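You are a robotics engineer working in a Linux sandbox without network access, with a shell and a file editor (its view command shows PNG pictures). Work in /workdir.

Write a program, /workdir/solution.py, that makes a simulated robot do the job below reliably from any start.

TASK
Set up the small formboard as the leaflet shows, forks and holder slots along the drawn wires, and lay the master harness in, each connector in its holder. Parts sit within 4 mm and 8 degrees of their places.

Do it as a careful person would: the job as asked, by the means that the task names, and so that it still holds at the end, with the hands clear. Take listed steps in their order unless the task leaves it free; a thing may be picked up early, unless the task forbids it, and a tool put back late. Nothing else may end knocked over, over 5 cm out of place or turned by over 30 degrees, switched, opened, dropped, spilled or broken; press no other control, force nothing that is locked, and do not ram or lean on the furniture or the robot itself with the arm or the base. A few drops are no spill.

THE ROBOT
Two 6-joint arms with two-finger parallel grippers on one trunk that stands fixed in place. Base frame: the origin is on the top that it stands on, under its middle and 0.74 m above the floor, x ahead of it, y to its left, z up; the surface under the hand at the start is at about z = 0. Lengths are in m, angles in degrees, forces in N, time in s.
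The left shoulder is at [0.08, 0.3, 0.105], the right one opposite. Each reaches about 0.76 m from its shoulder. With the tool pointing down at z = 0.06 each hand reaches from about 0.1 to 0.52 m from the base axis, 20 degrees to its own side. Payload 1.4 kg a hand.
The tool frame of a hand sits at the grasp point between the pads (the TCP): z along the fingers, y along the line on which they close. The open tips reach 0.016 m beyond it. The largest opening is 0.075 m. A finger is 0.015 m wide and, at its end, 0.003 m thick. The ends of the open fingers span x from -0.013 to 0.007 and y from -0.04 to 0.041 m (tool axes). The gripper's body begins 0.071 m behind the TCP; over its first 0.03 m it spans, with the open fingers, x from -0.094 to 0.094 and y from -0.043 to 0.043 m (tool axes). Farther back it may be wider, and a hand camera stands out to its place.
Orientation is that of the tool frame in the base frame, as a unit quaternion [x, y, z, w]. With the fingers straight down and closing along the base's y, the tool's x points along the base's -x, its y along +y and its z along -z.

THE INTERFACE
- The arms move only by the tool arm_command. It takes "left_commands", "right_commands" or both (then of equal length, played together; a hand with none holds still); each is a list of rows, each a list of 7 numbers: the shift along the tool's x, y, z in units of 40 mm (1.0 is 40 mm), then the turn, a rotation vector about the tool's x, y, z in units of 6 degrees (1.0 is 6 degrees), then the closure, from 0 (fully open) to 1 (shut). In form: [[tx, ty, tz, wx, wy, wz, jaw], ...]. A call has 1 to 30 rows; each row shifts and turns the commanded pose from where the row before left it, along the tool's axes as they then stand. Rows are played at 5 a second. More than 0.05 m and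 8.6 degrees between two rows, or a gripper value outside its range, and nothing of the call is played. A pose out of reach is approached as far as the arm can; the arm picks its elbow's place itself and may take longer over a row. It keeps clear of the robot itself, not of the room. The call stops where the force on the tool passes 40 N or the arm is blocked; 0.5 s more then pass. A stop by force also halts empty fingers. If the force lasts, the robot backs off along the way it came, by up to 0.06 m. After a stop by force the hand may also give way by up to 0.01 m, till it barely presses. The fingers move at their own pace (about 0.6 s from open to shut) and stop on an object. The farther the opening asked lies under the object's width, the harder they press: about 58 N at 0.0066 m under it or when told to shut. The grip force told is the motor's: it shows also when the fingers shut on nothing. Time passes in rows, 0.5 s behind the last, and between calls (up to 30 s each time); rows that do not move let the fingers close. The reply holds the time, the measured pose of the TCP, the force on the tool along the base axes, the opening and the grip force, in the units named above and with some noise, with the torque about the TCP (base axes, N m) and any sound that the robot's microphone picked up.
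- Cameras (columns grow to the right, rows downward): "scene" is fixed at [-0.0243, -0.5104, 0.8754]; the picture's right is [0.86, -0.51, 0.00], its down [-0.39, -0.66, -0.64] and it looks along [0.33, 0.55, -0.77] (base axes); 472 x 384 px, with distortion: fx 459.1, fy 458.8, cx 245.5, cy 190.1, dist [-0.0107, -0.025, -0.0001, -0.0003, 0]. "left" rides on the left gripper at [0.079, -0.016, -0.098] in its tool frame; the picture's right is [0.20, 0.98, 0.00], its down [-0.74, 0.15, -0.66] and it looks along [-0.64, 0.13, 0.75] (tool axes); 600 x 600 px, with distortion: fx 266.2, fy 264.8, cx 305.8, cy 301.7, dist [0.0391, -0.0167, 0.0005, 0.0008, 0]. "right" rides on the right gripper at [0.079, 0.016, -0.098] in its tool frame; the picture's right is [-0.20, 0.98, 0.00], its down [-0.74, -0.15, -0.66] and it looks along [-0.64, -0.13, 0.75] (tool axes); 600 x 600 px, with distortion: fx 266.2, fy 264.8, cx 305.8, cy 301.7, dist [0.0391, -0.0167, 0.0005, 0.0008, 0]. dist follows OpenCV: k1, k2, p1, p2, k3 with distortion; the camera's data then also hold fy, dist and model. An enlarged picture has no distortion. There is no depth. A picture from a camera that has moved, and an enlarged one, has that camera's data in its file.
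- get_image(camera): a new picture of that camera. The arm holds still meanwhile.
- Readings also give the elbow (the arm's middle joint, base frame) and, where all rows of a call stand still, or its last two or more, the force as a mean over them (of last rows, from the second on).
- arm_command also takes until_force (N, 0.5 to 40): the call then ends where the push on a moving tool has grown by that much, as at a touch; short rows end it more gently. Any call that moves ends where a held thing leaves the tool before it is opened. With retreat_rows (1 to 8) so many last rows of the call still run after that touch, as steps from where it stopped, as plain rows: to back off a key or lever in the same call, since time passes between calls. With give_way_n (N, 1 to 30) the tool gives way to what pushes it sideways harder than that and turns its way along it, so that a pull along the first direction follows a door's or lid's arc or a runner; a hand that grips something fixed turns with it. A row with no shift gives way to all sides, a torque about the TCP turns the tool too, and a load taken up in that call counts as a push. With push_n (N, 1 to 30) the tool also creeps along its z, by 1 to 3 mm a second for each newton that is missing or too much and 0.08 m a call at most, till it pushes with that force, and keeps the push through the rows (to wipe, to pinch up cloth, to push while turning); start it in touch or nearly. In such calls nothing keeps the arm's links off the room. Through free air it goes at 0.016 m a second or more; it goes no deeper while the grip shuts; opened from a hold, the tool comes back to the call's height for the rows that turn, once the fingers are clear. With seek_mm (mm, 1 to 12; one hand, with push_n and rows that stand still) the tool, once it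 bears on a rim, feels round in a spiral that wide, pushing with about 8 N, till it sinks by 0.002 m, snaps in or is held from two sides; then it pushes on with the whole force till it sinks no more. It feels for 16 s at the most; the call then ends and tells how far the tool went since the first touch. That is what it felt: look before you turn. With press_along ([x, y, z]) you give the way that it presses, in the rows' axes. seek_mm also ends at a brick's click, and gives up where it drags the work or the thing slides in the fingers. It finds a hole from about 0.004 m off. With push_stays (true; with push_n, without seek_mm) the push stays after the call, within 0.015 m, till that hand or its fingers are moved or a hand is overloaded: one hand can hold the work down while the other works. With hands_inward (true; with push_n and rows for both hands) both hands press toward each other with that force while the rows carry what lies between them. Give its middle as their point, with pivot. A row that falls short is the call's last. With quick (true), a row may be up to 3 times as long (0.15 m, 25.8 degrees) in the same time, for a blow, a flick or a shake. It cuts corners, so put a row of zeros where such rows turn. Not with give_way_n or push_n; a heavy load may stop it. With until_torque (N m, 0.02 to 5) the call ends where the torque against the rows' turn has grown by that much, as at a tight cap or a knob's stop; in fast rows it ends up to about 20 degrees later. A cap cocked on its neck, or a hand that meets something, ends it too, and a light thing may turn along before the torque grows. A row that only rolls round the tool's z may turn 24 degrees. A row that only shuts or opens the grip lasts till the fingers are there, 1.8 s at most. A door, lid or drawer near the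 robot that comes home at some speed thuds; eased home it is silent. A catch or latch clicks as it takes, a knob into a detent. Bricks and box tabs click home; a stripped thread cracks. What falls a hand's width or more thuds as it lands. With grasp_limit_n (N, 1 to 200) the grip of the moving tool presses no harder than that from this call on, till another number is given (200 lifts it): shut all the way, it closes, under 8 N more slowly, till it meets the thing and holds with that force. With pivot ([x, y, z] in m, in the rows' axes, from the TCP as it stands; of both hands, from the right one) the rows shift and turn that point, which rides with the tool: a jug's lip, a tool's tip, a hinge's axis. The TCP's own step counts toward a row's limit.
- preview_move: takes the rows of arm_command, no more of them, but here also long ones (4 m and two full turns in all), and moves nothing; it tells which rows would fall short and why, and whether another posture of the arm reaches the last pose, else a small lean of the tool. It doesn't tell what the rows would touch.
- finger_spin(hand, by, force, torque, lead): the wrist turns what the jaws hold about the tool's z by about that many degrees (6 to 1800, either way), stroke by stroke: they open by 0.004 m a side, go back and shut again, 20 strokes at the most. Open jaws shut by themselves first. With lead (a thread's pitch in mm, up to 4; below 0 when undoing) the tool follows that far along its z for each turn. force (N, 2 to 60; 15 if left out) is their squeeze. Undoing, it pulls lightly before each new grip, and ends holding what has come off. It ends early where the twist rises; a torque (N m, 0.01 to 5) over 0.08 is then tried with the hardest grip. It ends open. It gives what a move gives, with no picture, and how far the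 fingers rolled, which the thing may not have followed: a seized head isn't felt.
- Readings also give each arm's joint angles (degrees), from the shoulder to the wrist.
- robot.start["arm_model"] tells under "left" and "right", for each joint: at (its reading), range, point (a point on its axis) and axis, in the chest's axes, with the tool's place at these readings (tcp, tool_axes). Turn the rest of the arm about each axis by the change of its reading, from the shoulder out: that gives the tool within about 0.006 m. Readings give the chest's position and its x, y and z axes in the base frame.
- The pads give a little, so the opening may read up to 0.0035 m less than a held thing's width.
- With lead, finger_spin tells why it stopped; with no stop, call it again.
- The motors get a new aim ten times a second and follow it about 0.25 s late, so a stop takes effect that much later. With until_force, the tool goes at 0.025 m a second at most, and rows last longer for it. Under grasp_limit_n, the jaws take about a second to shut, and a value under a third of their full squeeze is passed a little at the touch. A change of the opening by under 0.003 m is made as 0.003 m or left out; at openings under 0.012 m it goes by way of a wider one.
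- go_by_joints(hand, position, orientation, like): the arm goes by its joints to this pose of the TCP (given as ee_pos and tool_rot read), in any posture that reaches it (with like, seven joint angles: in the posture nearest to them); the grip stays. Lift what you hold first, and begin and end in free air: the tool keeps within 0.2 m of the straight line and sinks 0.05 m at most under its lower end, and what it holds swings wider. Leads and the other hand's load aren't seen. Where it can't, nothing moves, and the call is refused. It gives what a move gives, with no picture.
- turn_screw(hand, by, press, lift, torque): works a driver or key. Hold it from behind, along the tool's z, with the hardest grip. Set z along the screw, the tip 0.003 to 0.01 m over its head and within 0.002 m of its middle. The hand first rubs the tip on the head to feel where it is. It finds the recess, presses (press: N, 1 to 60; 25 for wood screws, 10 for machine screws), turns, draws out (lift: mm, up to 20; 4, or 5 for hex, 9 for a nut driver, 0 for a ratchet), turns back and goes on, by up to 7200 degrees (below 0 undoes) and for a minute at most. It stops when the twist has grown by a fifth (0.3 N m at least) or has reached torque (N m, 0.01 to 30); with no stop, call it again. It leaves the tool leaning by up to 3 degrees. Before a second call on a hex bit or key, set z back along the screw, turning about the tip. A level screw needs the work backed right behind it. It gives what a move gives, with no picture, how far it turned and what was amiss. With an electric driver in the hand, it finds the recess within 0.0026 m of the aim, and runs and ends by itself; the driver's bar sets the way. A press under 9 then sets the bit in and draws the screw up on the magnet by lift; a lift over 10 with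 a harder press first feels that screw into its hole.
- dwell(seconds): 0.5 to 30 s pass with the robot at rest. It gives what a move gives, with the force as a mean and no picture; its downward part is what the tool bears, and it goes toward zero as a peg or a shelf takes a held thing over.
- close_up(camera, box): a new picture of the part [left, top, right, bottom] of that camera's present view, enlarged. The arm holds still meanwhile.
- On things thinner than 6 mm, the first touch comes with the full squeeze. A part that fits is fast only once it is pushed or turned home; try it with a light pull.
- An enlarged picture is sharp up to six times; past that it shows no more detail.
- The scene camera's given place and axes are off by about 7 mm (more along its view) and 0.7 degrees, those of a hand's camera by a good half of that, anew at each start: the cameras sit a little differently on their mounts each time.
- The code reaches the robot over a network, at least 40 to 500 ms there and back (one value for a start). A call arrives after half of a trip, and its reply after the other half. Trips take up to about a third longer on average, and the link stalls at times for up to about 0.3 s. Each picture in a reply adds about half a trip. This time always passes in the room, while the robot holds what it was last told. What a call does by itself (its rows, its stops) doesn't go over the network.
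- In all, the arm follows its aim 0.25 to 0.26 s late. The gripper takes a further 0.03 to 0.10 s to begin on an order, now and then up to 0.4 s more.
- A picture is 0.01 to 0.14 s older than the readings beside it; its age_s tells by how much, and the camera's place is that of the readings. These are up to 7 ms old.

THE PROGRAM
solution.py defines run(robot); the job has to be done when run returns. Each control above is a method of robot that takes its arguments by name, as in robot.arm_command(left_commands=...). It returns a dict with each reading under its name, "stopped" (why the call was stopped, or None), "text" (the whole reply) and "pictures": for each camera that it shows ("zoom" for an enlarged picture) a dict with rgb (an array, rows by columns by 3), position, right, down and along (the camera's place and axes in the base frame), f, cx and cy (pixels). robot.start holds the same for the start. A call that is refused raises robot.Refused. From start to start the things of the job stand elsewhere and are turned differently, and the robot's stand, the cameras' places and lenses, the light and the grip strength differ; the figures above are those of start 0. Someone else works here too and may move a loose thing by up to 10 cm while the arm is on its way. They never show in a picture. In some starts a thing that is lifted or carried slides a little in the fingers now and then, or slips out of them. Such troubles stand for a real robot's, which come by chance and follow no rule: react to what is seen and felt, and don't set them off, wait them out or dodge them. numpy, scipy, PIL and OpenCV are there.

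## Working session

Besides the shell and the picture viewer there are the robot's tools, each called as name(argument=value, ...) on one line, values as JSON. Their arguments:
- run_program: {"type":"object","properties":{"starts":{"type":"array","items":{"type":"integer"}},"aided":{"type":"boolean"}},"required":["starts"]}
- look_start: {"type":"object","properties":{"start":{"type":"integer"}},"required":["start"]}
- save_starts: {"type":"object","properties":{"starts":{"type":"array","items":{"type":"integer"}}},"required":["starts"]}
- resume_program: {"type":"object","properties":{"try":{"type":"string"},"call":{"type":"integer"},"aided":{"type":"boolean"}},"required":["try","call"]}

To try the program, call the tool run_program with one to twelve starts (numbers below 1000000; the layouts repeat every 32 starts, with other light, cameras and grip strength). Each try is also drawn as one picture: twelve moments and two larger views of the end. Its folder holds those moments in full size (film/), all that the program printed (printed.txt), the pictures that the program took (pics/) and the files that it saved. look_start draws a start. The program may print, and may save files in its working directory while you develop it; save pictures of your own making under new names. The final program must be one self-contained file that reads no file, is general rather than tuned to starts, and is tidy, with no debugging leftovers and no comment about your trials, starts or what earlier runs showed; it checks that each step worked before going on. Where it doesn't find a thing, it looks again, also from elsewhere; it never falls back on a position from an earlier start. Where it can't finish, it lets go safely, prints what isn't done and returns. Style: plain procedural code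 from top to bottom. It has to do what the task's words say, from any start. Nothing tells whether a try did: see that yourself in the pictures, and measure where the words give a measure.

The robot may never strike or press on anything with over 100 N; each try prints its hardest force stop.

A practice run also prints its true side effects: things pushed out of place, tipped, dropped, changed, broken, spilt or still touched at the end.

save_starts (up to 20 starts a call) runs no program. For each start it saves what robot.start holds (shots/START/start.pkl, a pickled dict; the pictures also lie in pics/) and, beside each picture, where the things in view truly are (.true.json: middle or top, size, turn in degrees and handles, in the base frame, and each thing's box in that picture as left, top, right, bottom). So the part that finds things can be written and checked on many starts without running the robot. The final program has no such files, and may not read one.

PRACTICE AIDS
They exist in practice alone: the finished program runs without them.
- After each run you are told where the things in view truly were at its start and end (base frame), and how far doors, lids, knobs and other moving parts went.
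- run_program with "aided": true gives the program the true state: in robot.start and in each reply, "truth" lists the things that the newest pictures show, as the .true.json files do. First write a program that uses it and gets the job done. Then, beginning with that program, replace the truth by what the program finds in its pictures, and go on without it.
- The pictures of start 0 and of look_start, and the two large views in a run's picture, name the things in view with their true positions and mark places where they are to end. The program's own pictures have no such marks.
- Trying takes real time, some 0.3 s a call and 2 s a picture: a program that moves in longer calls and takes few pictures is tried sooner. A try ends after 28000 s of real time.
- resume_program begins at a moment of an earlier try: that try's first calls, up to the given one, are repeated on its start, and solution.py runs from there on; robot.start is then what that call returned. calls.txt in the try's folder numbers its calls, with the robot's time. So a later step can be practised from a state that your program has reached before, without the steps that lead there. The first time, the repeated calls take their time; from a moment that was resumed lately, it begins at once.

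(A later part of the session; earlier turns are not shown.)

```bash
cd /workdir/dev; cat src/05* src/06* src/07*
```

```text
# ---------------------------------------------------------------- the parts and the harness

def peg_piece():
    return loft((0, -4.75, 4.75, -4.75, 4.75), (2.1 - PEG_LENGTH, -4.75, 4.75, -4.75, 4.75), (-PEG_LENGTH, -3, 3, -3, 3))


def fork_pieces():
    return [bevelled(7, 11.5, 13.3)] + mirrored(loft((13.3, -7, 7, 6.5, 11.5), (34.8, -7, 7, 6.5, 11.5), (40.1, -7, 7, 10, 11.5)))


def holder_pieces():
    walls = [(10, 4), (20, 4), (25, 1.5)]
    return ([bevelled(18.5, 16.5, 10), loft(*[(z, -18.5, wall - 18.5, -16.5, 16.5) for z, wall in walls])]
            + mirrored(loft(*[(z, -14.5, 14.5, 16.5 - wall, 16.5) for z, wall in walls]))
            + mirrored(loft(*[(z, 18.5 - wall, 18.5, 7.5, 16.5) for z, wall in walls])))


def resting_turns(spins):
    """Ways that a part may rest: upright, leaning or lying (by tilt, bearing and spin), or upside down."""
    tilt, bearing, spin = grid(np.array([22, 45, 67, 90]), np.arange(0, 360, 15), np.array(spins)) * DEG
    yaws = turn(Z, np.arange(0, 180, 10 if len(spins) > 1 else 180) * DEG)
    return np.concatenate([yaws, turn(Z, bearing) @ turn(Y, tilt) @ turn(Z, spin), yaws @ turn(X, np.pi)])


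def grasp_pose(spin, tilt, along, height):
    """The tool in the axes of a thing, with the middle of its pads at this place on the thing's faces."""
    return turn(Z, spin) @ shift(along, 0, height) @ turn(Y, np.pi - tilt) @ shift(z=-8 * MM)


def part_grasps(shape, size, is_round):
    """Grasps on opposite faces of a part, each with a cost by how well the pads bear and the camera sees."""
    spin, tilt, along, height = grid(np.array([0] if is_round else [0, 90]) * DEG, np.arange(-120, 121, 10) * DEG,
                                     np.arange(-12, 13, 3) * MM, np.arange(9 * MM, size[2], (7 if is_round else 3) * MM))
    poses = grasp_pose(spin, tilt, along, height)
    widths = np.where(np.abs(np.cos(spin)) > 0.7, size[1], size[0])
    pad_x, pad_z = grid(np.arange(-6, 6.1, 1.5) * MM, np.arange(-9, 15.1, 1.5) * MM)
    pad, bearing = carry(poses, np.column_stack([pad_x, 0 * pad_x, pad_z])), True
    for side in (-1, 1):
        face = pad + (side * (widths / 2 - 0.5 * MM)[:, None] * poses[:, :3, 1])[:, None]
        bearing = bearing & np.any([(face @ planes[:, :3].T + planes[:, 3]).max(-1) < 0
                                    for planes in shape.planes[:len(shape.body)]], 0)
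    area = bearing.sum(1) * (6.0 if is_round else 2.25)
    off_axis = length(np.sum(pad[..., :2] * bearing[..., None], 1)) / np.maximum(bearing.sum(1), 1)
    costs = 90 / np.maximum(area, 1) + off_axis / (8 * MM) + np.abs(along) / (30 * MM) + 0.4 * (tilt / (50 * DEG)) ** 2
    costs += (tilt < -5 * DEG) * (1.5 if is_round else 0.7)
    keep = (area > 60) & (off_axis < 9 * MM) & (np.abs(along) < (4 + np.abs(tilt) / DEG / 6) * MM)
    spins = np.arange(0, 360, 15 if is_round else 180) * DEG
    return Record(poses=(turn(Z, spins)[:, None] @ poses[keep]).reshape(-1, 4, 4),
                  widths=np.tile(widths[keep], len(spins)), costs=np.tile(costs[keep], len(spins)))


def part_kind(body, symmetry, blob=None):
    """A part has its origin at its shoulder, z up its body, its peg below, and x along the wire."""
    corners = np.vstack(body) / MM
    low, high = corners.min(0), corners.max(0)
    steps = [np.linspace(a + 3, b - 3, int((b - a) / 7) + 1) for a, b in zip(low, high)]
    balls = [(*point, 3.5) for point in grid(*steps).T] + [(0, 0, -4, 5.5), (0, 0, -9, 5.5)]
    shape, is_round = solid(body, [peg_piece()]), symmetry == 4
    return Record(shape=shape, symmetry=symmetry, boxes=[(low, high), ((-5, -5, -PEG_LENGTH), (5, 5, 0))],
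                  balls=np.array(balls) * MM, middle=np.array([0, 0, high[2] / 2 * MM]), blob=blob or body,
                  turns=resting_turns([0] if is_round else range(0, 180, 30)),
                  grasps=part_grasps(shape, (high - low) * MM, is_round))


# The harness has the axes of the board, with its origin on the middle line of its trunk.
TRUNK_RADIUS, BRANCH_RADIUS, SLEEVE_RADIUS, CONNECTOR_HALF = 4.5, 3.5, 6.5, np.array([13.0, 11.0, 9.0])
TUBES = [(-140, 0, 140, 0, TRUNK_RADIUS), (-70, 0, -70, 60, BRANCH_RADIUS), (60, 0, 60, 58, BRANCH_RADIUS),
         (72, 70, 135, 70, BRANCH_RADIUS), (0, 0, 0, -58, BRANCH_RADIUS), (-12, -70, -85, -70, BRANCH_RADIUS),
         (60, 59, 71, 70, BRANCH_RADIUS), (0, -59, -11, -70, BRANCH_RADIUS)]
SLEEVES = [(x - 10, 0, x + 10, 0, SLEEVE_RADIUS) for x in (-70, 0, 60)]
HARNESS_ON_TABLE, HARNESS_ON_BOARD = 9 * MM, 19 * MM


def tube_piece(x0, y0, x1, y1, radius):
    along = shift(x0 * MM, y0 * MM) @ turn(Z, np.arctan2(y1 - y0, x1 - x0)) @ turn(Y, 90 * DEG)
    return carry(along, lathe((0, radius), (np.hypot(x1 - x0, y1 - y0), radius)))


def harness_grasps(boxes):
    """Grasps across the tubes near the middle of the harness, where the fingers clear the rest of it."""
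    poses, widths, costs = [], [], []
    for index, (x0, y0, x1, y1, radius) in enumerate(TUBES[:6]):
        spin, tilt, along, height = grid(np.array([0, np.pi]), np.arange(-20, 41, 10) * DEG,
                                         np.arange(8, np.hypot(x1 - x0, y1 - y0) - 7, 4) * MM, np.array([2, 4]) * MM)
        tools = shift(x0 * MM, y0 * MM) @ turn(Z, np.arctan2(y1 - y0, x1 - x0)) @ shift(along) @ grasp_pose(spin, tilt, 0, height)
        fingers = np.vstack([(FINGER_BALLS + [0, (radius + gap) * MM, 0, 0]) * [1, side, 1, 1]
                             for gap in (0, 4, 8) for side in (-1, 1)])
        rest = [box(np.eye(4), *corners) for corners in boxes[:index] + boxes[index + 1:]]
        clearance, lever = box_clearance(carry(tools, fingers[:, :3]), fingers[:, 3], rest), length(tools[:, :2, 3])
        keep = (clearance > 2 * MM) & (lever < 0.1)
        poses += list(tools[keep])
        widths += [2 * radius * MM] * keep.sum()
        costs += list((lever / 0.025 + height / (8 * MM) + (tilt / (45 * DEG)) ** 2 + 3 * MM / clearance.clip(MM))[keep])
    return Record(poses=np.array(poses), widths=np.array(widths), costs=np.array(costs))


def harness_kind():
    boxes = [((min(x0, x1) - r * (y0 != y1), min(y0, y1) - r * (x0 != x1), -r),
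              (max(x0, x1) + r * (y0 != y1), max(y0, y1) + r * (x0 != x1), r)) for x0, y0, x1, y1, r in TUBES + SLEEVES]
    balls = [(*point, 0, r + 1) for x0, y0, x1, y1, r in TUBES for point in points_along((x0, y0), (x1, y1), 12)]
    connectors = []
    for _, x, y, angle in STEPS[3]:
        half = CONNECTOR_HALF[[1, 0, 2]] if angle % 180 else CONNECTOR_HALF
        boxes.append(((x, y, 0) - half, (x, y, 0) + half))
        balls += [(x + dx, y + dy, 0, 10) for dx in (-5, 5) for dy in (-5, 5)]
        connectors.append(loft(*[(z, x - half[0], x + half[0], y - half[1], y + half[1]) for z in (-half[2], half[2])]))
    shape = solid([tube_piece(*tube) for tube in TUBES + SLEEVES], connectors, 3 * MM)
    return Record(shape=shape, symmetry=1, boxes=boxes, balls=np.array(balls) * MM, middle=np.zeros(3),
                  grasps=harness_grasps(boxes))


KINDS = {"fork": part_kind(fork_pieces(), 2), "post": part_kind([lathe((0, 7.5), (31.5, 7.5), (39.2, 4))], 4),
         **dict.fromkeys(HOLDERS, part_kind(holder_pieces(), 1, [loft(*[(z, -18.5, 18.5, -16.5, 16.5) for z in (0, 25)])])),
         "harness": harness_kind()}


# ---------------------------------------------------------------- keeping clear

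ROBOT_BOXES = [box(np.eye(4), (-50, -50, 0), (50, 50, 42)), box(np.eye(4), (-36, -36, 0), (36, 36, 90)),
               box(shift(z=0.07) @ turn(Y, -20 * DEG), (-26, -26, 0), (26, 26, 700))]
TABLE = box(np.eye(4), (-2000, -2000, -100), (2000, 2000, 0))
ROOM = [box(np.eye(4), (745, -2000, 0), (900, 2000, 900)), box(np.eye(4), (-900, -900, 0), (900, -720, 900))]
PALM_BALLS = np.array([ball for y in (-34, -11, 11, 34) for ball in ball_row((-86, y, -77), (-2, y, -77), 15, 17)]
                      + ball_row((-44, 0, -105), (-44, 0, -175), 35, 20) + [(-84, 0, -100, 24)]
                      + ball_row((-10, 0, -122), (65, 0, -117), 14, 12)) * MM
LINK_BALLS = [np.array(rows) * MM for rows in (
    ball_row((0, 0, 110), (0, 0, 264), 48, 40),
    ball_row((-30, 0, 50), (0, 0, 252), 46, 40),
    ball_row((0, 0, 0), (0, 0, 74), 42, 40) + ball_row((-30, 0, 35), (-70, 0, 72), 46, 30))]


def hand_balls(arm):
    """The balls of a hand with its fingers shut, and how far each moves along y as they open."""
    cube = np.array(list(itertools.product((-6, 6), (-6, 6), (-20, -7)))) * MM
    camera = np.column_stack([carry(arm.mount, cube), np.full(8, 6.5 * MM)])
    balls = np.vstack([FINGER_BALLS, FINGER_BALLS * [1, -1, 1, 1], PALM_BALLS, camera])
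    return balls, np.concatenate([np.repeat([0.5, -0.5], len(FINGER_BALLS)), np.zeros(len(PALM_BALLS) + 8)])


def arm_clearance(arm, joints, obstacles, opening, load=None):
    """For each posture, how far the arm and what it carries (balls) stay from the boxes and from itself."""
    links = link_poses(arm.side, joints, arm.errors)
    hand, spreading = hand_balls(arm)
    if load is not None:
        hand, spreading = np.vstack([hand, load]), np.pad(spreading, (0, len(load)))
    centres = carry(links[3], hand[:, :3]) + spreading[:, None] * (links[3][:, :3, 1] * np.reshape(opening, (-1, 1)))[:, None]
    clearance = box_clearance(centres, hand[:, 3], obstacles)
    limbs = np.concatenate([carry(link, balls[:, :3]) for link, balls in zip(links, LINK_BALLS)], -2)
    others = [obstacle for obstacle in obstacles if getattr(obstacle, "side", None) != arm.side]
    clearance = np.minimum(clearance, box_clearance(limbs, np.vstack(LINK_BALLS)[:, 3], others))
    outer = (spreading == 0) | (np.arange(len(hand)) % 8 == 0)
    for link, (low, high) in zip(links, [((-42, -42, 0), (42, 42, 264)), ((-55, -36, 0), (30, 36, 215))]):
        own = box_clearance(carry(inverse(link), centres[:, outer]), hand[outer, 3], [box(np.eye(4), low, high)])
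        clearance = np.minimum(clearance, own)
    return clearance


def base_boxes(arm):
    base = ARM_BASE[arm.side] @ shift(*arm.errors[BASE_TWIST][:2], -0.105)
    boxes = [box(base, (-39, -103, 0), (39, 103, 16)), box(base, (-46, -50, 0), (56, 50, 145))]
    for obstacle in boxes:
        obstacle.side = arm.side
    return boxes


def arm_boxes(arm, joints):
    upper, fore, wrist, tool = link_poses(arm.side, joints, arm.errors)
    return [box(upper, (-55, -55, 0), (55, 55, 315)), box(fore, (-85, -50, -40), (50, 50, 300)),
            box(wrist, (-115, -50, -40), (50, 50, 120)), box(tool, (-105, -75, -170), (15, 75, 25)),
            box(tool, (0, -40, -140), (110, 40, -85))]


def plate_boxes(job):
    return [box(pose, (-half[0], -half[1], -top), (*half, 0))
            for pose, half, top in ((job.board, BOARD_HALF, BOARD_TOP), (job.block, BLOCK_HALF, BLOCK_TOP))
            if pose is not None]


def leaflet_boxes(job):
    """The leaflet and its stand; as long as it isn't found, all the room where it may be."""
    if job.leaflet is None:
        return [box(shift(0.48) @ turn(Y, 90 * DEG - LEAFLET_SLOPE), (0, -300, 0), (200, 600, 310))]
    half = LEAFLET_WIDTH / 2 + 3
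    return [box(job.leaflet @ turn(X, LEAFLET_SLOPE), (-half, 0, -25), (half, LEAFLET_HEIGHT + 8, 3)),
            box(job.leaflet, (-half, 0, 0), (half, LEAFLET_DEPTH + 3, 7)),
            box(job.leaflet, (-half + 20, 120, 0), (half - 20, LEAFLET_DEPTH + 3, 220))]


def standing_boxes(job, arm, once_parked=False):
    """What stands tall around an arm: the leaflet and the rest of the robot."""
    other = job.arms["left" if arm.side == "right" else "right"]
    return (ROBOT_BOXES + base_boxes(arm) + base_boxes(other) + leaflet_boxes(job)
            + arm_boxes(other, PARKED[other.side] if once_parked else other.joints))


def thing_boxes(things):
    return [box(thing.pose, low, high) for thing in things for low, high in KINDS[thing.kind].boxes]


def others_than(job, thing):
    return [other for other in job.things if other is not thing]


def obstacles_for(job, arm, thing=None):
    """All that an arm has to keep clear of while it handles a thing, with the other arm parked."""
    return [TABLE] + ROOM + standing_boxes(job, arm, True) + plate_boxes(job) + thing_boxes(others_than(job, thing))


def airspace_for(job, arm):
    """Obstacles for travel: the hand also keeps above anything that could stand on the table."""
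    ceiling = 64 if arm.calibrated else 82
    tall = [thing for thing in job.things if thing.pose[2, 3] > 0.018]
    return [box(np.eye(4), (-2000, -2000, -100), (2000, 2000, ceiling))] + ROOM + standing_boxes(job, arm) + thing_boxes(tall)


# ---------------------------------------------------------------- moving

TRAVEL_MARGIN = 5 * MM


def play(job, arm, rows, **options):
    """Play rows (twists of the tool) with the arm's present opening; return why it stopped, if it did."""
    closure = float(np.clip(1 - arm.opening / FULL_OPENING, 0, 1)) if arm.load is None else 1.0
    rows = [[*(row[:3] / 0.04).tolist(), *(row[3:] / (6 * DEG)).tolist(), closure] for row in np.array(rows)]
    for first in range(0, len(rows), 30):
        job.reply = job.robot.arm_command(**{arm.side + "_commands": rows[first:first + 30]}, **options)
        arm.joints = solve_joints(arm.side, read_tool(job.reply, arm.side), NO_ERRORS)
        if job.reply["stopped"]:
            return job.reply["stopped"]
    return None


def rows_through(arm, postures, speed):
    """Rows that lead along a dense list of postures, at a share of the top speed and with soft ends."""
    poses = tool_pose(arm.side, postures, NO_ERRORS)
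    distance, angle = pose_gap(poses[:-1], poses[1:])
    effort = np.max([distance / 0.04, angle / (7 * DEG), np.abs(np.diff(postures, axis=0)).max(1) / (10 * DEG)], 0)
    progress = np.concatenate([[0], np.cumsum(effort + 1e-9)])
    count = int(np.ceil(progress[-1] / speed + 1.0))
    pace = np.cumsum(np.minimum(1, np.minimum(np.arange(count) + 1, count - np.arange(count)) / 2))
    stops = np.concatenate([[0], pace / pace[-1] * progress[-1]])
    joints = np.column_stack([np.interp(stops, progress, column) for column in postures.T])
    poses = tool_pose(arm.side, joints, NO_ERRORS)
    return list(to_twist(inverse(poses[:-1]) @ poses[1:]))


def joint_line(*postures):
    legs = [np.linspace(a, b, int(np.abs(b - a).max() / (2 * DEG)) + 2)[1:] for a, b in zip(postures, postures[1:])]
    return np.vstack([postures[0]] + legs)


def straight_line(arm, goal, start=None):
    """The postures that take the tool straight to a pose."""
    start = tool_of(arm) if start is None else start
    twist = to_twist(inverse(start) @ goal)
    count = int(max(length(twist[:3]) / (4 * MM), length(twist[3:]) / (2 * DEG))) + 2
    return joints_for(arm, start @ from_twist(np.outer(np.linspace(0, 1, count), twist)))


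def follow(job, arm, poses, speed=0.35, **options):
    """Take the tool along straight lines through poses; return why it stopped, if it did."""
    path = np.vstack([arm.joints] + [straight_line(arm, goal, start)[1:] for start, goal in zip([None, *poses], poses)])
    if joint_room(path).min() < -3 * DEG:
        return "out of reach"
    return play(job, arm, rows_through(arm, path, speed) + [np.zeros(6)], **options)


def settle(job, arm, goal, tolerance=0.7 * MM):
    """Make up for what the soft joints have left between the tool and its goal; return what is left."""
    for _ in range(3):
        distance, angle = pose_gap(tool_of(arm), goal)
        if distance + 0.04 * angle < tolerance + 0.3 * MM or follow(job, arm, [goal]):
            break
    return pose_gap(tool_of(arm), goal)[0]


def load_balls(arm):
    if arm.load is None:
        return None
    balls = KINDS[arm.load.kind].balls
    return np.column_stack([carry(arm.load.in_hand, balls[:, :3]), balls[:, 3]])


def find_path(job, arm, goal, obstacles):
    """Postures from the present one to the goal that keep clear, or come no nearer than the ends are."""
    def clearance(postures):
        return arm_clearance(arm, postures, obstacles, max(arm.opening, job.reply[arm.side + "_width"]), load_balls(arm))

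    def is_free(*corners):
        path = joint_line(*corners)
        from_start, from_goal = np.abs(path - arm.joints).max(1), np.abs(path - goal).max(1)
        needed = np.minimum(TRAVEL_MARGIN, np.minimum(ends[0] + 0.03 * from_start, ends[1] + 0.03 * from_goal) - MM)
        return all(np.all(clearance(path[part]) >= needed[part]) for part in (np.s_[2::4], np.s_[:]))

    def raised(joints):
        return [np.clip(joints + np.array([0, -lift, -lift * fold, lift * (1 + fold) / 2, 0, 0]) * DEG,
                        JOINTS_LOW, JOINTS_HIGH) for lift, fold in ((8, 0), (10, 1), (22, 0), (8, 3), (40, -0.4))]

    ends = clearance(np.array([arm.joints, goal]))
    if is_free(arm.joints, goal):
        return joint_line(arm.joints, goal)
    starts = [joints for joints in raised(arm.joints) if is_free(arm.joints, joints)] + [arm.joints]
    goals = [joints for joints in raised(goal) if is_free(joints, goal)] + [goal]
    for first, last in itertools.product(starts, goals):
        if is_free(first, last):
            return joint_line(arm.joints, first, last, goal)
    for attempt in range(300):
        first, last = starts[job.random.integers(len(starts))], goals[job.random.integers(len(goals))]
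        between = (first + last) / 2 + job.random.normal(0, (15 + attempt / 6) * DEG, 6)
        between = np.clip(between, JOINTS_LOW, JOINTS_HIGH)
        if 95 * DEG < between[1:4].sum() < 235 * DEG and is_free(first, between, last):
            return joint_line(arm.joints, first, between, last, goal)
    return None


def travel(job, arm, goal, obstacles=None):
    """Go to a posture through free air; return whether the arm got there."""
    path = find_path(job, arm, goal, airspace_for(job, arm) if obstacles is None else obstacles)
    if path is None:
        return False
    stopped = play(job, arm, rows_through(arm, path, 1.0 if arm.load is None else 0.7) + [np.zeros(6)] * 2)
    return not stopped and pose_gap(tool_of(arm), tool_of(arm, goal))[0] < 0.015


def set_opening(job, arm, opening, **options):
    arm.opening = opening
    play(job, arm, [np.zeros(6)] * 3, **options)
    return job.reply[arm.side + "_width"]


def park(job, arm):
    return np.abs(arm.joints - PARKED[arm.side]).max() < 5 * DEG or travel(job, arm, PARKED[arm.side])


def use_arm(job, arm):
    """Make room for an arm by parking the other one; return whether that worked."""
    return all(park(job, other) for other in job.arms.values() if other is not arm)


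# ---------------------------------------------------------------- choosing viewpoints

def viewpoints(job, arm, point, distances=(0.16, 0.3), count=1500):
    """Free postures from which the camera sees a point clear of the fingers, with the ways to the camera."""
    draw = job.random.uniform
    rays = unit(np.column_stack([draw(-0.45, 0.45, count), draw(-0.85, -0.3, count), np.ones(count)]))
    bearing = np.arctan2(*(point - ARM_BASE[arm.side][:3, 3])[1::-1])
    tools = (turn(Z, bearing + draw(-115, 115, count) * DEG) @ turn(Y, draw(120, 205, count) * DEG)
             @ turn(X, draw(-35, 35, count) * DEG))
    aims = carry(mount_of(arm), rays * draw(*distances, count)[:, None])
    tools[:, :3, 3] = point - np.einsum("nij,nj->ni", tools[:, :3, :3], aims)
    joints = joints_for(arm, tools)
    eyes = (tools @ mount_of(arm))[:, :3, 3]
    keep = (joint_room(joints) > 2 * DEG) & (unit(eyes - point)[:, 2] > 0.5)
    keep &= ~sight_blocked(eyes, point + 0.01 * UP, standing_boxes(job, arm))
    joints, eyes = joints[keep], eyes[keep]
    keep = arm_clearance(arm, joints, airspace_for(job, arm), arm.opening, load_balls(arm)) > TRAVEL_MARGIN + 3 * MM
    return joints[keep], eyes[keep] - point


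def joint_travel(arm, joints):
    return np.abs((joints - arm.joints) * [2, 2, 2, 1, 1, 1]).max(-1)


def go_to_best(job, arm, postures, costs):
    """Travel to the cheapest posture that can be reached; return its index, or None."""
    for index in np.argsort(costs)[:4]:
        if travel(job, arm, postures[index]):
            return index
    return None
```

```bash
cd /workdir/dev; cat src/08* src/09* src/10*
```

```text
# ---------------------------------------------------------------- calibrating on the board

MARKED = ("red", "orange", "yellow", "green", "fork")
FLAT = [0, 1, 5]
VIEW_NOISE = spread(0.4 * MM, 0.1 * DEG)


def plate_view(picture, obstacles=()):
    """A picture made ready for fitting the board or the block, with all that stands before them left out."""
    hidden = gripper_mask(picture, 3 * MM if picture.arm.calibrated else 8 * MM)
    return edge_view(picture, -np.log(balanced(picture).min(2) + 25), hidden, obstacles)


def colour_blobs(picture):
    """The kinds and the middle pixels of the patches that have the colour of a mark."""
    in_sight = ~gripper_mask(picture, 5 * MM)
    kinds, middles = [], []
    for kind in MARKED:
        mask = (in_sight & (colour_signal(picture, kind) > 0.4)).astype(np.uint8)
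        for contour in cv2.findContours(mask, cv2.RETR_EXTERNAL, cv2.CHAIN_APPROX_SIMPLE)[0]:
            moments = cv2.moments(cv2.convexHull(contour))
            if moments["m00"] > 60:
                kinds.append(kind)
                middles.append((moments["m10"] / moments["m00"], moments["m01"] / moments["m00"]))
    return np.array(kinds), np.array(middles)


def board_guesses(picture):
    """Poses of the board that put its marks on patches of their colours, the best first."""
    kinds, pixels = colour_blobs(picture)
    if len(kinds) < 4:
        return []
    marks = np.array([(x, y, 0) for kind, x, y, _ in PLACES if kind in MARKED]) * MM
    same = np.array([kinds == place[0] for place in PLACES if place[0] in MARKED])
    spots = point_at_height(picture, pixels, BOARD_TOP * MM)
    poses = []
    for turned in turn(Z, np.arange(0, 360, 5) * DEG):
        poses += [shift(*(spots[blob] - carry_point(turned, marks[mark]))) @ turned for mark, blob in np.argwhere(same)]
    poses = np.array(poses)
    gaps = np.where(same, length(carry(poses, marks)[:, :, None] - spots), 1).min(2)
    poses = poses[np.argsort(-np.exp(-(gaps / 0.018) ** 2).sum(1))[:25]]
    to_camera, stiffness, rated = inverse(camera_of(picture)), np.linalg.inv(spread(0.02, 5 * DEG)), []
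    nudges = from_twist(np.vstack([np.zeros(6), 1e-5 * np.eye(6)]))
    for first in poses:
        pose = first
        for scale in (30, 20, 12, 8, 5):
            seen = project(picture, carry(to_camera @ pose @ nudges, marks))
            distance = np.where(same, length(seen[0][:, None] - pixels), 1e4)
            miss = (pixels[distance.argmin(1)] - seen[0]).ravel()
            weight = np.exp(-(distance.min(1) / scale) ** 2)
            jacobian = (seen[1:] - seen[0]).reshape(6, -1).T / 1e-5
            weighted = jacobian.T * np.repeat(weight, 2) / 4
            pull = weighted @ miss + stiffness @ to_twist(inverse(pose) @ first)
            pose = pose @ from_twist(np.linalg.solve(weighted @ jacobian + stiffness, pull))
        rated.append((weight.sum(), pose))
    return [pose for score, pose in sorted(rated, key=lambda pair: -pair[0])[:3] if score > 3]


def find_board(picture):
    """Fit the board in a picture without relying on where it is thought to be."""
    view = plate_view(picture)
    for guess in board_guesses(picture):
        fit = fit_shape([view], BOARD, guess, spread(0.02, 5 * DEG), (12, 9, 7, 5, 4, 3, 2, 2))
        if fit.match > 0.82 and fit.count > 150:
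            return fit
    return None


def bare_colours(job, picture):
    """The colours that a picture shows on the bare parts of the board."""
    bare = np.array([(x, y, 0) for x in range(-170, 171, 10) for y in (-25, 22, 100)]) * MM
    pixels = project(picture, carry(inverse(camera_of(picture)) @ job.board, bare))
    colours = sample(np.where(gripper_mask(picture, 8 * MM)[..., None], np.nan, picture.rgb).astype(np.float32),
                     pixels[None], np.nan)[0]
    return colours[np.isfinite(colours).all(1)]


def add_sighting(job, picture, plate, fit):
    """Keep how a camera saw the board or the block, for calibration."""
    local = inverse(camera_of(picture)) @ fit.pose
    to_plate = twist_map(inverse(local) @ shift(z=0.15))
    covariance = np.linalg.inv(fit.information / 4 + np.linalg.inv(spread(0.05, 10 * DEG)))
    covariance = covariance + to_plate @ VIEW_NOISE @ to_plate.T
    job.sightings.append(Record(arm=picture.arm, joints=picture.joints, plate=plate, from_plate=inverse(local),
                                whiten=np.linalg.inv(np.linalg.cholesky(covariance))))


def camera_jacobian(arm, joints):
    """How the camera's pose, in its own axes, changes with each of the arm's errors."""
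    errors = arm.errors + np.vstack([NO_ERRORS, 1e-6 * np.eye(len(NO_ERRORS))])
    cameras = tool_pose(arm.side, joints[:, None], errors) @ arm.mount @ from_twist(errors[:, CAMERA_TWIST])
    return cameras[:, 0], np.swapaxes(to_twist(inverse(cameras[:, :1]) @ cameras[:, 1:]), 1, 2) / 1e-6


def calibrate(job):
    """Find the errors of both arms and the poses of the board and the block that best explain all sightings."""
    count = len(NO_ERRORS)
    spans = {"left": np.s_[:count], "right": np.s_[count:2 * count], "board": np.s_[-6:-3], "block": np.s_[-3:]}
    stiffness = 1 / np.concatenate([ERROR_SIZES, ERROR_SIZES, np.ones(6)]) ** 2
    for _ in range(4):
        normal = np.diag(stiffness)
        pull = -stiffness * np.concatenate([job.arms["left"].errors, job.arms["right"].errors, np.zeros(6)])
        for arm in job.arms.values():
            sightings = [sighting for sighting in job.sightings if sighting.arm is arm]
            if not sightings:
                continue
            cameras, slopes = camera_jacobian(arm, np.array([sighting.joints for sighting in sightings]))
            for sighting, camera, slope in zip(sightings, cameras, slopes):
                local = inverse(camera) @ getattr(job, sighting.plate)
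                miss = sighting.whiten @ to_twist(sighting.from_plate @ local)
                jacobian = np.zeros((6, len(stiffness)))
                jacobian[:, spans[arm.side]] = -sighting.whiten @ twist_map(inverse(local)) @ slope
                jacobian[:, spans[sighting.plate]] = sighting.whiten[:, FLAT]
                sighting.miss = length(miss)
                weight = 1 / np.sqrt(1 + miss @ miss / 16)
                normal += weight * jacobian.T @ jacobian
                pull -= weight * jacobian.T @ miss
        step = np.linalg.solve(normal, pull)
        for side, arm in job.arms.items():
            arm.errors = arm.errors + step[spans[side]]
            arm.doubt = np.linalg.inv(normal)[spans[side], spans[side]]
        for plate in ("board", "block"):
            if getattr(job, plate) is not None:
                x, y, angle = step[spans[plate]]
                setattr(job, plate, getattr(job, plate) @ shift(x, y) @ turn(Z, angle))


def laid_flat(pose, height):
    return shift(pose[0, 3], pose[1, 3], height) @ turn(Z, heading(pose))


def calibrate_arm(job, arm):
    """Look at the board from the postures that tell most about the arm; return whether that worked."""
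    use_arm(job, arm)
    colours = []
    for attempt in range(24):
        spot = [0.33, job.random.uniform(-0.1, 0.3), 0] if job.board is None else carry_point(
            job.board, [job.random.uniform(-0.15, 0.15), job.random.uniform(-0.05, 0.05), 0])
        postures, _ = viewpoints(job, arm, np.array(spot), (0.14, 0.32) if colours else (0.25, 0.34), 800)
        if len(postures) == 0:
            continue
        slopes = camera_jacobian(arm, postures)[1]
        news = np.linalg.slogdet(VIEW_NOISE + slopes @ arm.doubt @ np.swapaxes(slopes, 1, 2))[1]
        if go_to_best(job, arm, postures, 0.3 * joint_travel(arm, postures) - news) is None:
            continue
        picture = take_picture(job, arm)
        fit = find_board(picture)
        if fit is None:
            continue
        if job.board is None:
            job.board = laid_flat(fit.pose, BOARD_TOP * MM)
        add_sighting(job, picture, "board", fit)
        calibrate(job)
        job.pictures.append(picture)
        colours.append(bare_colours(job, picture))
        if len(colours) == 10:
            break
    arm.calibrated = len(colours) >= 6
    if arm.calibrated:
        arm.gain = CREAM / np.median(np.vstack(colours), 0)
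    return arm.calibrated


# ---------------------------------------------------------------- surveying the table

TABLE_X, TABLE_Y = (-0.04, 0.70), (-0.56, 0.82)
MAP_STEP = 4 * MM
MAP_X, MAP_Y = np.arange(*TABLE_X, MAP_STEP), np.arange(*TABLE_Y, MAP_STEP)


def map_points(height):
    return np.dstack(np.broadcast_arrays(MAP_X[:, None], MAP_Y, height))


def screens(job, picture):
    """The boxes that hide the table in a picture: the robot as it stood, and the leaflet once found."""
    boxes = ROBOT_BOXES + ([] if job.leaflet is None else leaflet_boxes(job))
    for side, arm in job.arms.items():
        boxes = boxes + base_boxes(arm) + arm_boxes(arm, picture.postures[side])[:3 if arm is picture.arm else 5]
    return boxes


def seen_pixels(job, picture, points, obstacles=()):
    """The pixels of points, and which of them the picture shows from near enough and steeply enough."""
    camera = camera_of(picture)
    local = carry(inverse(camera), points)
    pixels = project(picture, local)
    depth = depth_map(picture, screens(job, picture) + list(obstacles)) * ~gripper_mask(picture, 4 * MM)
    shown = (0.02 < local[..., 2]) & (local[..., 2] < sample(depth, pixels))
    return pixels, shown & (length(local) < 0.55) & (camera[2, 3] - points[..., 2] > 0.45 * length(local))


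def survey(job, arm, around=None):
    """Take pictures till the arm's half of the table, or its part around a point, has been seen from three sides."""
    def worth(ways):
        """How much a look along these ways adds to what has been seen of each spot."""
        news = np.min([np.ones(ways.shape[:-1])] + [np.where(shown, length(unit(ways) - way) / 0.35, 1)
                                                    for way, shown in looks], 0)
        return news * ramp(length(ways), 0.47, -0.16) * ramp(unit(ways)[..., 2], 0.55, 0.2)

    def count_in(picture):
        ways, shown = camera_of(picture)[:3, 3] - spots, seen_pixels(job, picture, spots, plate_boxes(job))[1]
        need[:] = np.maximum(need - shown * worth(ways), 0)
        looks.append((unit(ways), shown))

    spots = map_points(0.027)[4::8, 4::8].reshape(-1, 3)
    if around is None:
        spots = spots[(spots[:, 1] > 0) == (arm.side == "left")]
    else:
        spots = spots[length((spots - around)[:, :2]) < 0.17]
    need, looks = np.where((spots[:, 1] > 0.33) & (around is None), 1.5, 3.0), []
    for picture in job.pictures:
        count_in(picture)
    use_arm(job, arm)
    aims = spots[job.random.permutation(len(spots))[:60]]
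    postures = np.vstack([arm.joints] + [viewpoints(job, arm, aim, (0.22, 0.36), 150)[0] for aim in aims])
    postures = postures[job.random.permutation(len(postures))[:500]]
    cameras = tool_of(arm, postures) @ mount_of(arm)
    local, eyes = carry(inverse(cameras), spots), cameras[:, None, :3, 3]
    in_view = (np.abs(local[..., 0]) < local[..., 2]) & (np.abs(local[..., 1] / local[..., 2] + 0.6) < 0.45)
    in_view &= ~sight_blocked(eyes, spots, ROBOT_BOXES + base_boxes(arm) + leaflet_boxes(job) * (job.leaflet is not None))
    for _ in range(14):
        gains = (in_view * np.minimum(worth(eyes - spots), need)).sum(1)
        if gains.max() < 12:
            break
        index = go_to_best(job, arm, postures, -gains / (3 + joint_travel(arm, postures)))
        if index is not None:
            job.pictures.append(take_picture(job, arm))
            count_in(job.pictures[-1])
            need[in_view[index] & ~looks[-1][1]] /= 2


def table_map(job, height):
    """Seen from above: 1 where the pictures show bare table, -1 where they show white or grey."""
    total, count = 0, 0.5
    for picture in job.pictures:
        pixels, shown = seen_pixels(job, picture, map_points(height))
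        signal = colour_signal(picture, "table") - colour_signal(picture, "pale")
        total, count = total + shown * sample(signal, pixels), count + shown
    return (total / count).astype(np.float32)


def map_values(chart, poses, points):
    spots = (carry(poses, np.array(points) * MM)[..., :2] - [MAP_X[0], MAP_Y[0]]) / MAP_STEP
    return np.concatenate([sample(chart, part[..., ::-1]) for part in np.array_split(spots, len(spots) // 20000 + 1)])


def fit_outline(job, shape, pose, freedom, inside):
    """Refine a pose on all wide pictures; None unless they show the shape."""
    views = [edge_view(picture, colour_signal(picture, inside), gripper_mask(picture, 3 * MM),
                       screens(job, picture) + plate_boxes(job)) for picture in job.pictures]
    fit = fit_shape(views, shape, pose, freedom, (8, 5, 3, 2), noise=spread(MM, 0.1 * DEG))
    return fit.pose if fit.match > 0.35 and fit.count > 200 else None


def find_block(job):
    """Look for the grey fixture block; the job can be done without it, if less easily."""
    chart = table_map(job, BLOCK_TOP * MM)
    on_board = np.abs(carry(inverse(job.board), map_points(0.0))[..., :2]) < np.multiply(BOARD_HALF, MM) + 0.005
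    chart[on_board.all(-1)] = 1
    x, y, angle = grid(np.arange(0.15, 0.56, 0.006), np.arange(-0.5, 0.6, 0.006), np.arange(-90, 90, 5) * DEG)
    poses = shift(x, y, BLOCK_TOP * MM) @ turn(Z, angle)
    poses = poses[map_values(chart, poses, [(u, v, 0) for u in (-110, 110) for v in (-60, 60)]).max(1) < 0]
    if len(poses) == 0:
        return
    rim = np.array([(u, v, 0) for u in np.linspace(-1, 1, 9) for v in np.linspace(-1, 1, 9) if max(abs(u), abs(v)) == 1])
    inside, outside = (map_values(chart, poses, rim * (np.add((*BLOCK_HALF, 0), gap))).mean(1) for gap in (-6, 9))
    freedom = spread([6 * MM, 6 * MM, 1e-5], [1e-5, 1e-5, 2 * DEG])
    job.block = fit_outline(job, BLOCK, poses[np.argmax(outside - inside)], freedom, "pale")
    for picture in job.pictures if job.block is not None else []:
        fit = fit_shape([plate_view(picture, screens(job, picture))], BLOCK, job.block, spread(3 * MM, DEG), (4, 3, 2))
        if fit.match > 0.75 and fit.count > 150:
            add_sighting(job, picture, "block", fit)
    calibrate(job)


def find_leaflet(job):
    """Find the foot of the leaflet, which stands behind the board."""
    chart = table_map(job, 0.003)
    x, y, angle = grid(np.arange(0.15, 0.3, 0.004), np.arange(-0.2, 0.2, 0.005), np.arange(-16, 17, 2) * DEG)
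    poses = laid_flat(job.board, 0.0) @ shift(y, x) @ turn(Z, angle)
    half = LEAFLET_WIDTH / 2
    along = np.linspace(8 - half, half - 8, 16)
    inside = map_values(chart, poses, [(u, 8, 0) for u in along]).mean(1)
    outside = map_values(chart, poses, [(u, -6, 0) for u in along]).mean(1)
    beside = map_values(chart, poses, [(u, 8, 0) for u in (-half - 12, half + 12)]).mean(1)
    lean = turn(X, LEAFLET_SLOPE)
    freedom = twist_map(inverse(lean)) @ spread([8 * MM, 6 * MM, 1e-5], [1e-5, 1e-5, 2 * DEG]) @ twist_map(inverse(lean)).T
    face = fit_outline(job, LEAFLET, poses[np.argmax(outside + beside / 3 - inside)] @ lean, freedom, "table")
    job.leaflet = None if face is None else laid_flat(face, 0.0)


def on_plate(points, pose, half, margin=0.0):
    if pose is None:
        return np.zeros(np.shape(points)[:-1], bool)
    return np.all(np.abs(carry(inverse(pose), points)[..., :2]) < np.multiply(half, MM) + margin, -1)


def find_table(job):
    """Mark on the map how far the table reaches."""
    bare = cv2.morphologyEx((table_map(job, 0.0) > 0.5).astype(np.uint8), cv2.MORPH_OPEN, np.ones((5, 5), np.uint8))
    job.table = np.zeros(bare.shape, np.uint8)
    if bare.any():
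        cv2.fillConvexPoly(job.table, cv2.convexHull(cv2.findNonZero(bare)), 1)


def colour_votes(job, kinds):
    """For each kind, height and spot of the map: the share of the pictures that show its colour there."""
    points = np.array([map_points(height * MM) for height in (7, 20, 31, 42, 56)], np.float32)
    hits, counts = np.zeros((2, len(kinds)) + points.shape[:-1], np.float32)
    for picture in job.pictures:
        pixels, shown = seen_pixels(job, picture, points, plate_boxes(job))
        to_camera = inverse(camera_of(picture))
        for index, kind in enumerate(kinds):
            known = outline(picture, to_camera @ job.board, mark_pieces(kind), 2)
            if kind == "white":
                known |= grown(depth_map(picture, screens(job, picture)) < 9, 3)
            for thing in job.things:
                if thing.kind in (kind, "harness") or (thing.kind, kind) == ("yellow", "post"):
                    known |= outline(picture, to_camera @ thing.pose, KINDS[thing.kind].shape.pieces, 3)
            counted = shown * sample(np.float32(~known), pixels)
            hits[index] += counted * sample(colour_signal(picture, kind), pixels)
            counts[index] += counted
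    return points, hits / (counts + 0.8) * job.table


def colour_spots(job, kinds):
    """For each kind, the points at which the pictures agree on its colour, the surest first."""
    points, votes = colour_votes(job, kinds)
    spots = {}
    for kind, layers in zip(kinds, votes):
        blur = 1.6 if kind in HOLDERS else 0.7
        layers, spots[kind] = np.array([cv2.GaussianBlur(layer, (0, 0), blur) for layer in layers]), []
        while layers.max() > 0.25 and len(spots[kind]) < 14:
            near = length(points - points[np.unravel_index(layers.argmax(), layers.shape)]) < 0.027
            weights = np.maximum(layers[near] - 0.6 * layers.max(), 0)
            spots[kind].append(Record(point=weights @ points[near] / weights.sum(), votes=layers.max()))
            layers[length((points - spots[kind][-1].point)[..., :2]) < 0.025] = 0
            layers[near] = 0
    return spots


def harness_guess(job):
    """The pose of the harness on the table that best explains the map, or None."""
    chart = np.minimum(1 - table_map(job, HARNESS_ON_TABLE), 1) * job.table
    chart[on_plate(map_points(0.0), job.board, BOARD_HALF, 0.015) | on_plate(map_points(0.0), job.block, BLOCK_HALF, 0.01)] = 0
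    chart = cv2.GaussianBlur(chart, (0, 0), 0.8) - cv2.GaussianBlur(chart, (0, 0), 5)
    points, best = KINDS["harness"].balls[:, :3], (0.2, None)
    for turned in turn(Z, np.arange(0, 360, 2) * DEG):
        stencil = np.zeros((101, 101), np.float32)
        np.add.at(stencil, tuple(np.round(carry(turned, points)[:, :2].T / MAP_STEP).astype(int) + 50), 1 / len(points))
        _, score, _, (column, row) = cv2.minMaxLoc(cv2.filter2D(chart, -1, stencil, borderType=cv2.BORDER_CONSTANT))
        if score > best[0]:
            best = score, shift(MAP_X[row], MAP_Y[column], HARNESS_ON_TABLE) @ turned
    return best[1]


# ---------------------------------------------------------------- looking at a part

def look_closely(job, arm, point, earlier, obstacles, size=0.09):
    """An enlarged picture of a point from a clear line of sight that differs from the earlier ones."""
    postures, ways = viewpoints(job, arm, point, (0.14, 0.36))
    ring = point + 0.012 * np.array([(1, 0, 0), (-1, 0, 0), (0, 1, 0), (0, -1, 0), (0, 0, 0.5)])
    hidden = sight_blocked((point + ways)[:, None], ring, obstacles).mean(1)
    costs = 6 * hidden + 8 * length(ways) + 3 * np.abs(unit(ways)[:, 2] - 0.85) + 0.35 * joint_travel(arm, postures)
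    for picture in earlier:
        costs += 5 * np.maximum(0.8 - length(unit(ways) - unit(camera_of(picture)[:3, 3] - point)), 0)
    return None if go_to_best(job, arm, postures, costs) is None else take_picture(job, arm, point, size)


def part_view(job, picture, kind, point, others=()):
    """A picture made ready for fitting a part near a point, with a coarse chart of where its colour is."""
    signal, to_camera = colour_signal(picture, kind), inverse(camera_of(picture))
    alike = outline(picture, to_camera @ job.board, mark_pieces(kind), 2)
    for thing in others:
        if thing.kind == kind:
            alike |= outline(picture, to_camera @ thing.pose, KINDS[kind].shape.body, 2)
    if kind == "white":
        alike |= depth_map(picture, leaflet_boxes(job)) < 9
    obstacles = screens(job, picture) + plate_boxes(job) + thing_boxes(others)
    fingers = finger_boxes(tool_of(picture.arm, picture.joints), picture.opening)
    view, depth = edge_view(picture, signal, obstacles=obstacles + fingers, alike=alike), carry_point(to_camera, point)[2]
    hidden = alike | gripper_mask(picture, 2 * MM, False) | (depth_map(picture, obstacles) < depth - 0.012)
    view.shrink = depth / picture.f / (1.2 * MM)
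    view.chart = cv2.resize(np.where(hidden, 0, 2 * signal - 1).astype(np.float32), None,
                            fx=view.shrink, fy=view.shrink, interpolation=cv2.INTER_AREA)
    return view


def mark_pieces(kind):
    """The marks on the board that could be taken for a part of this kind."""
    alike = ("post", "yellow") if kind in ("post", "yellow") else (kind,)
    halves = {"fork": (9, 14), "post": (11, 11)}
    return [carry(shift(x * MM, y * MM) @ turn(Z, angle * DEG), loft((0, -u, u, -v, v)))
            for name, x, y, angle in PLACES if name in alike for u, v in [halves.get(name, (22, 20))]]


def chart_overlap(view, kind, poses, slack):
    """For each pose, the most colour that its silhouette covers when slid a little, and the pixel of its middle."""
    to_camera = inverse(view.camera) @ poses
    middles = project(view, carry_point(to_camera, KINDS[kind].middle))
    anchor = np.round((middles[0] + 0.5) * view.shrink - 0.5)
    pieces = [((project(view, carry(to_camera, piece)) + 0.5) * view.shrink - 0.5 - anchor + 32) * 8
              for piece in KINDS[kind].blob]
    patch = cv2.warpAffine(view.chart, np.column_stack([np.eye(2), 32 + slack - anchor]), (65 + 2 * slack,) * 2)
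    scores, slides = [], []
    for index in range(len(poses)):
        mask = np.zeros((65, 65), np.float32)
        for piece in pieces:
            cv2.fillConvexPoly(mask, cv2.convexHull(piece[index].round().astype(np.int32)), 1, shift=3)
        _, score, _, slide = cv2.minMaxLoc(cv2.matchTemplate(patch, mask, cv2.TM_CCORR))
        scores.append(score)
        slides.append(slide)
    return np.array(scores), middles + (np.array(slides) - slack) / view.shrink


def part_guesses(views, kind, point, count):
    """Poses of a part near a point whose silhouettes best cover its colour in all views."""
    turns, middle = KINDS[kind].turns, KINDS[kind].middle
    poses = shift(*point) @ turns @ shift(*-middle)
    normal, pull, scores, lines = np.tile(0.02 * np.eye(3), (len(poses), 1, 1)), 0.02 * point, 0, []
    for view in views:
        score, pixels = chart_overlap(view, kind, poses, 14)
        ways = unit(pixel_rays(view, pixels) @ view.camera[:3, :3].T)
        across = np.eye(3) - ways[:, :, None] * ways[:, None]
        normal, pull, scores = normal + across, pull + across @ view.camera[:3, 3], scores + score
        lines.append((across, view.camera[:3, 3]))
    middles = np.linalg.solve(normal, pull[..., None])[..., 0]
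    for across, eye in lines:
        scores = scores - 12 * length(np.einsum("nij,nj->ni", across, middles - eye)) / MM
    poses = shift(*middles.T) @ turns @ shift(*-middle)
    upright = turns[:, 2, 2] > 0.99
    chosen = []
    for index in np.argsort(-scores - 0.06 * upright * scores.max()):
        if len(chosen) < count and all(pose_gap(poses[index], poses[other])[1] > 24 * DEG for other in chosen):
            chosen.append(index)
    spins = {1: (0, 180), 2: (0,), 4: (0, 30, 60)}[KINDS[kind].symmetry]
    return [poses[index] @ turn(Z, spin * DEG) for index in chosen for spin in spins]


def fit_part(views, kind, guess, covariance, reaches):
    """Fit a part and rate the fit: by the edges that it explains and by the colour that it covers."""
    fit = fit_shape(views, KINDS[kind].shape, guess, covariance, reaches, noise=spread(0.7 * MM, 0.15 * DEG))
    fit.cover = sum(chart_overlap(sight.view, kind, sight.pose[None], 1)[0][0] for sight in fit.sights)
    fit.score = fit.cover + 2 * fit.count * fit.match
    return fit


def find_part(views, kind, point):
    """The best fit of a part near a point, however it may stand or lie."""
    guesses = part_guesses(views, kind, point, 3 if kind == "post" else 10)
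    fits = [fit_part(views, kind, guess, spread(4 * MM, 15 * DEG), (20, 14, 9, 6)) for guess in guesses]
    fits = sorted(fits, key=lambda fit: -fit.score)[:4]
    guesses = [fit.pose for fit in fits] + [fits[0].pose @ turn(Z, spin * DEG) for spin in (90, 180, 270) if kind in HOLDERS]
    fits = [fit_part(views, kind, guess, spread(4 * MM, 15 * DEG), (14, 9, 6, 4, 3, 2)) for guess in guesses]
    return max(fits, key=lambda fit: fit.score)


def middle_of(thing):
    return carry_point(thing.pose, KINDS[thing.kind].middle)


def holes(job):
    """The holes in which a part may wait: each as its plate and its pose on that plate."""
    return ([("block", shift(x * MM, y * MM)) for x, y in BLOCK_HOLES if job.block is not None]
            + [("board", shift(x * MM, y * MM)) for x, y in SPARE_HOLES])


def at_rest(job, kind, pose):
    """A measured pose, set right by what is known of resting: upright in a hole, or touching the table."""
    tilt = np.arccos(np.clip(pose[2, 2], -1, 1))
    for plate, hole in holes(job) + [("board", shift(x * MM, y * MM)) for _, x, y, _ in PLACES]:
        seat = getattr(job, plate) @ hole
        if tilt < 5 * DEG and length(seat[:3, 3] - pose[:3, 3]) < 4 * MM:
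            return seat @ turn(Z, np.round(heading(inverse(seat) @ pose) / (90 * DEG)) * 90 * DEG)
    if tilt < 4 * DEG and pose[2, 3] < (PEG_LENGTH + 6) * MM:
        return laid_flat(pose, PEG_LENGTH * MM)
    lowest = carry(pose, np.vstack(KINDS[kind].shape.pieces))[:, 2].min()
    return shift(z=-lowest) @ pose if lowest < 3 * MM else pose


def is_convincing(fit, kind):
    return fit.match > 0.5 and fit.cover > len(fit.sights) * {"fork": 170, "post": 110}.get(kind, 300)


def nearest_arms(job, point):
    return sorted(job.arms.values(), key=lambda arm: length(point - ARM_BASE[arm.side][:3, 3]))


def inspect(job, kind, point, arms=None):
    """Look at a point from several sides; return the part of this kind that is there, or None."""
    pictures, fit = [], None
    for arm in arms or nearest_arms(job, point):
        use_arm(job, arm)
        for _ in range(3):
            picture = look_closely(job, arm, point, pictures, plate_boxes(job) + thing_boxes(job.things))
            if picture is None:
                break
            pictures.append(picture)
            views = [part_view(job, picture, kind, point, job.things) for picture in pictures]
            if all((view.chart > 0).sum() < 40 for view in views):
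                return None
            if len(views) > 1:
                fit = find_part(views, kind, point)
                if is_convincing(fit, kind) and fit.match > 0.6:
                    break
        if fit is not None:
            break
    if fit is None or not is_convincing(fit, kind):
        return None
    thing = Record(kind=kind, pose=at_rest(job, kind, fit.pose), place=None, moves=0)
    if all(length(middle_of(thing) - middle_of(other)) > 0.011 for other in job.things if other.kind != "harness"):
        job.things.append(thing)
        return thing
    return None


def harness_view(job, picture, obstacles):
    """A picture made ready for fitting the harness: its tubes are black, and its connectors have edges."""
    return edge_view(picture, colour_signal(picture, "harness"), gripper_mask(picture, 2 * MM, False), obstacles)


def find_harness(job):
    """Find the harness on the table from the wide pictures."""
    guess = harness_guess(job)
    if guess is not None:
        views = [harness_view(job, picture, screens(job, picture) + plate_boxes(job)) for picture in job.pictures]
        fit = fit_shape(views, KINDS["harness"].shape, guess, spread([4 * MM, 4 * MM, MM], [0.3 * DEG, 0.3 * DEG, 2 * DEG]),
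                        (6, 4, 3, 2), noise=spread(MM, 0.1 * DEG))
        if fit.match > 0.3 and fit.count > 150:
            job.things.append(Record(kind="harness", pose=laid_flat(fit.pose, HARNESS_ON_TABLE), place=None, moves=0))


def missing_kinds(job):
    """The kinds of all things that haven't been found, once for each."""
    missing = [place[0] for place in PLACES] + ["harness"]
    for thing in job.things + [arm.load for arm in job.arms.values() if arm.load is not None]:
        missing.remove(thing.kind)
    return missing


def find_missing(job):
    """Inspect the spots at which the wide pictures show the colour of something that is missing."""
    if "harness" in missing_kinds(job):
        find_harness(job)
    for group in (HOLDERS + ["fork"], ["post"]):
        kinds = [kind for kind in group if kind in missing_kinds(job)]
        spots = colour_spots(job, kinds) if kinds else {}
        for _ in range(4):
            missing = missing_kinds(job)
            batch = [(kind, spots[kind].pop(0).point) for kind in kinds for _ in range(missing.count(kind)) if spots[kind]]
            for kind, point in sorted(batch, key=lambda spot: np.arctan2(spot[1][1], spot[1][0] + 0.2)):
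                if all(length(point - middle_of(thing)) > 0.015 for thing in job.things):
                    inspect(job, kind, point)
```

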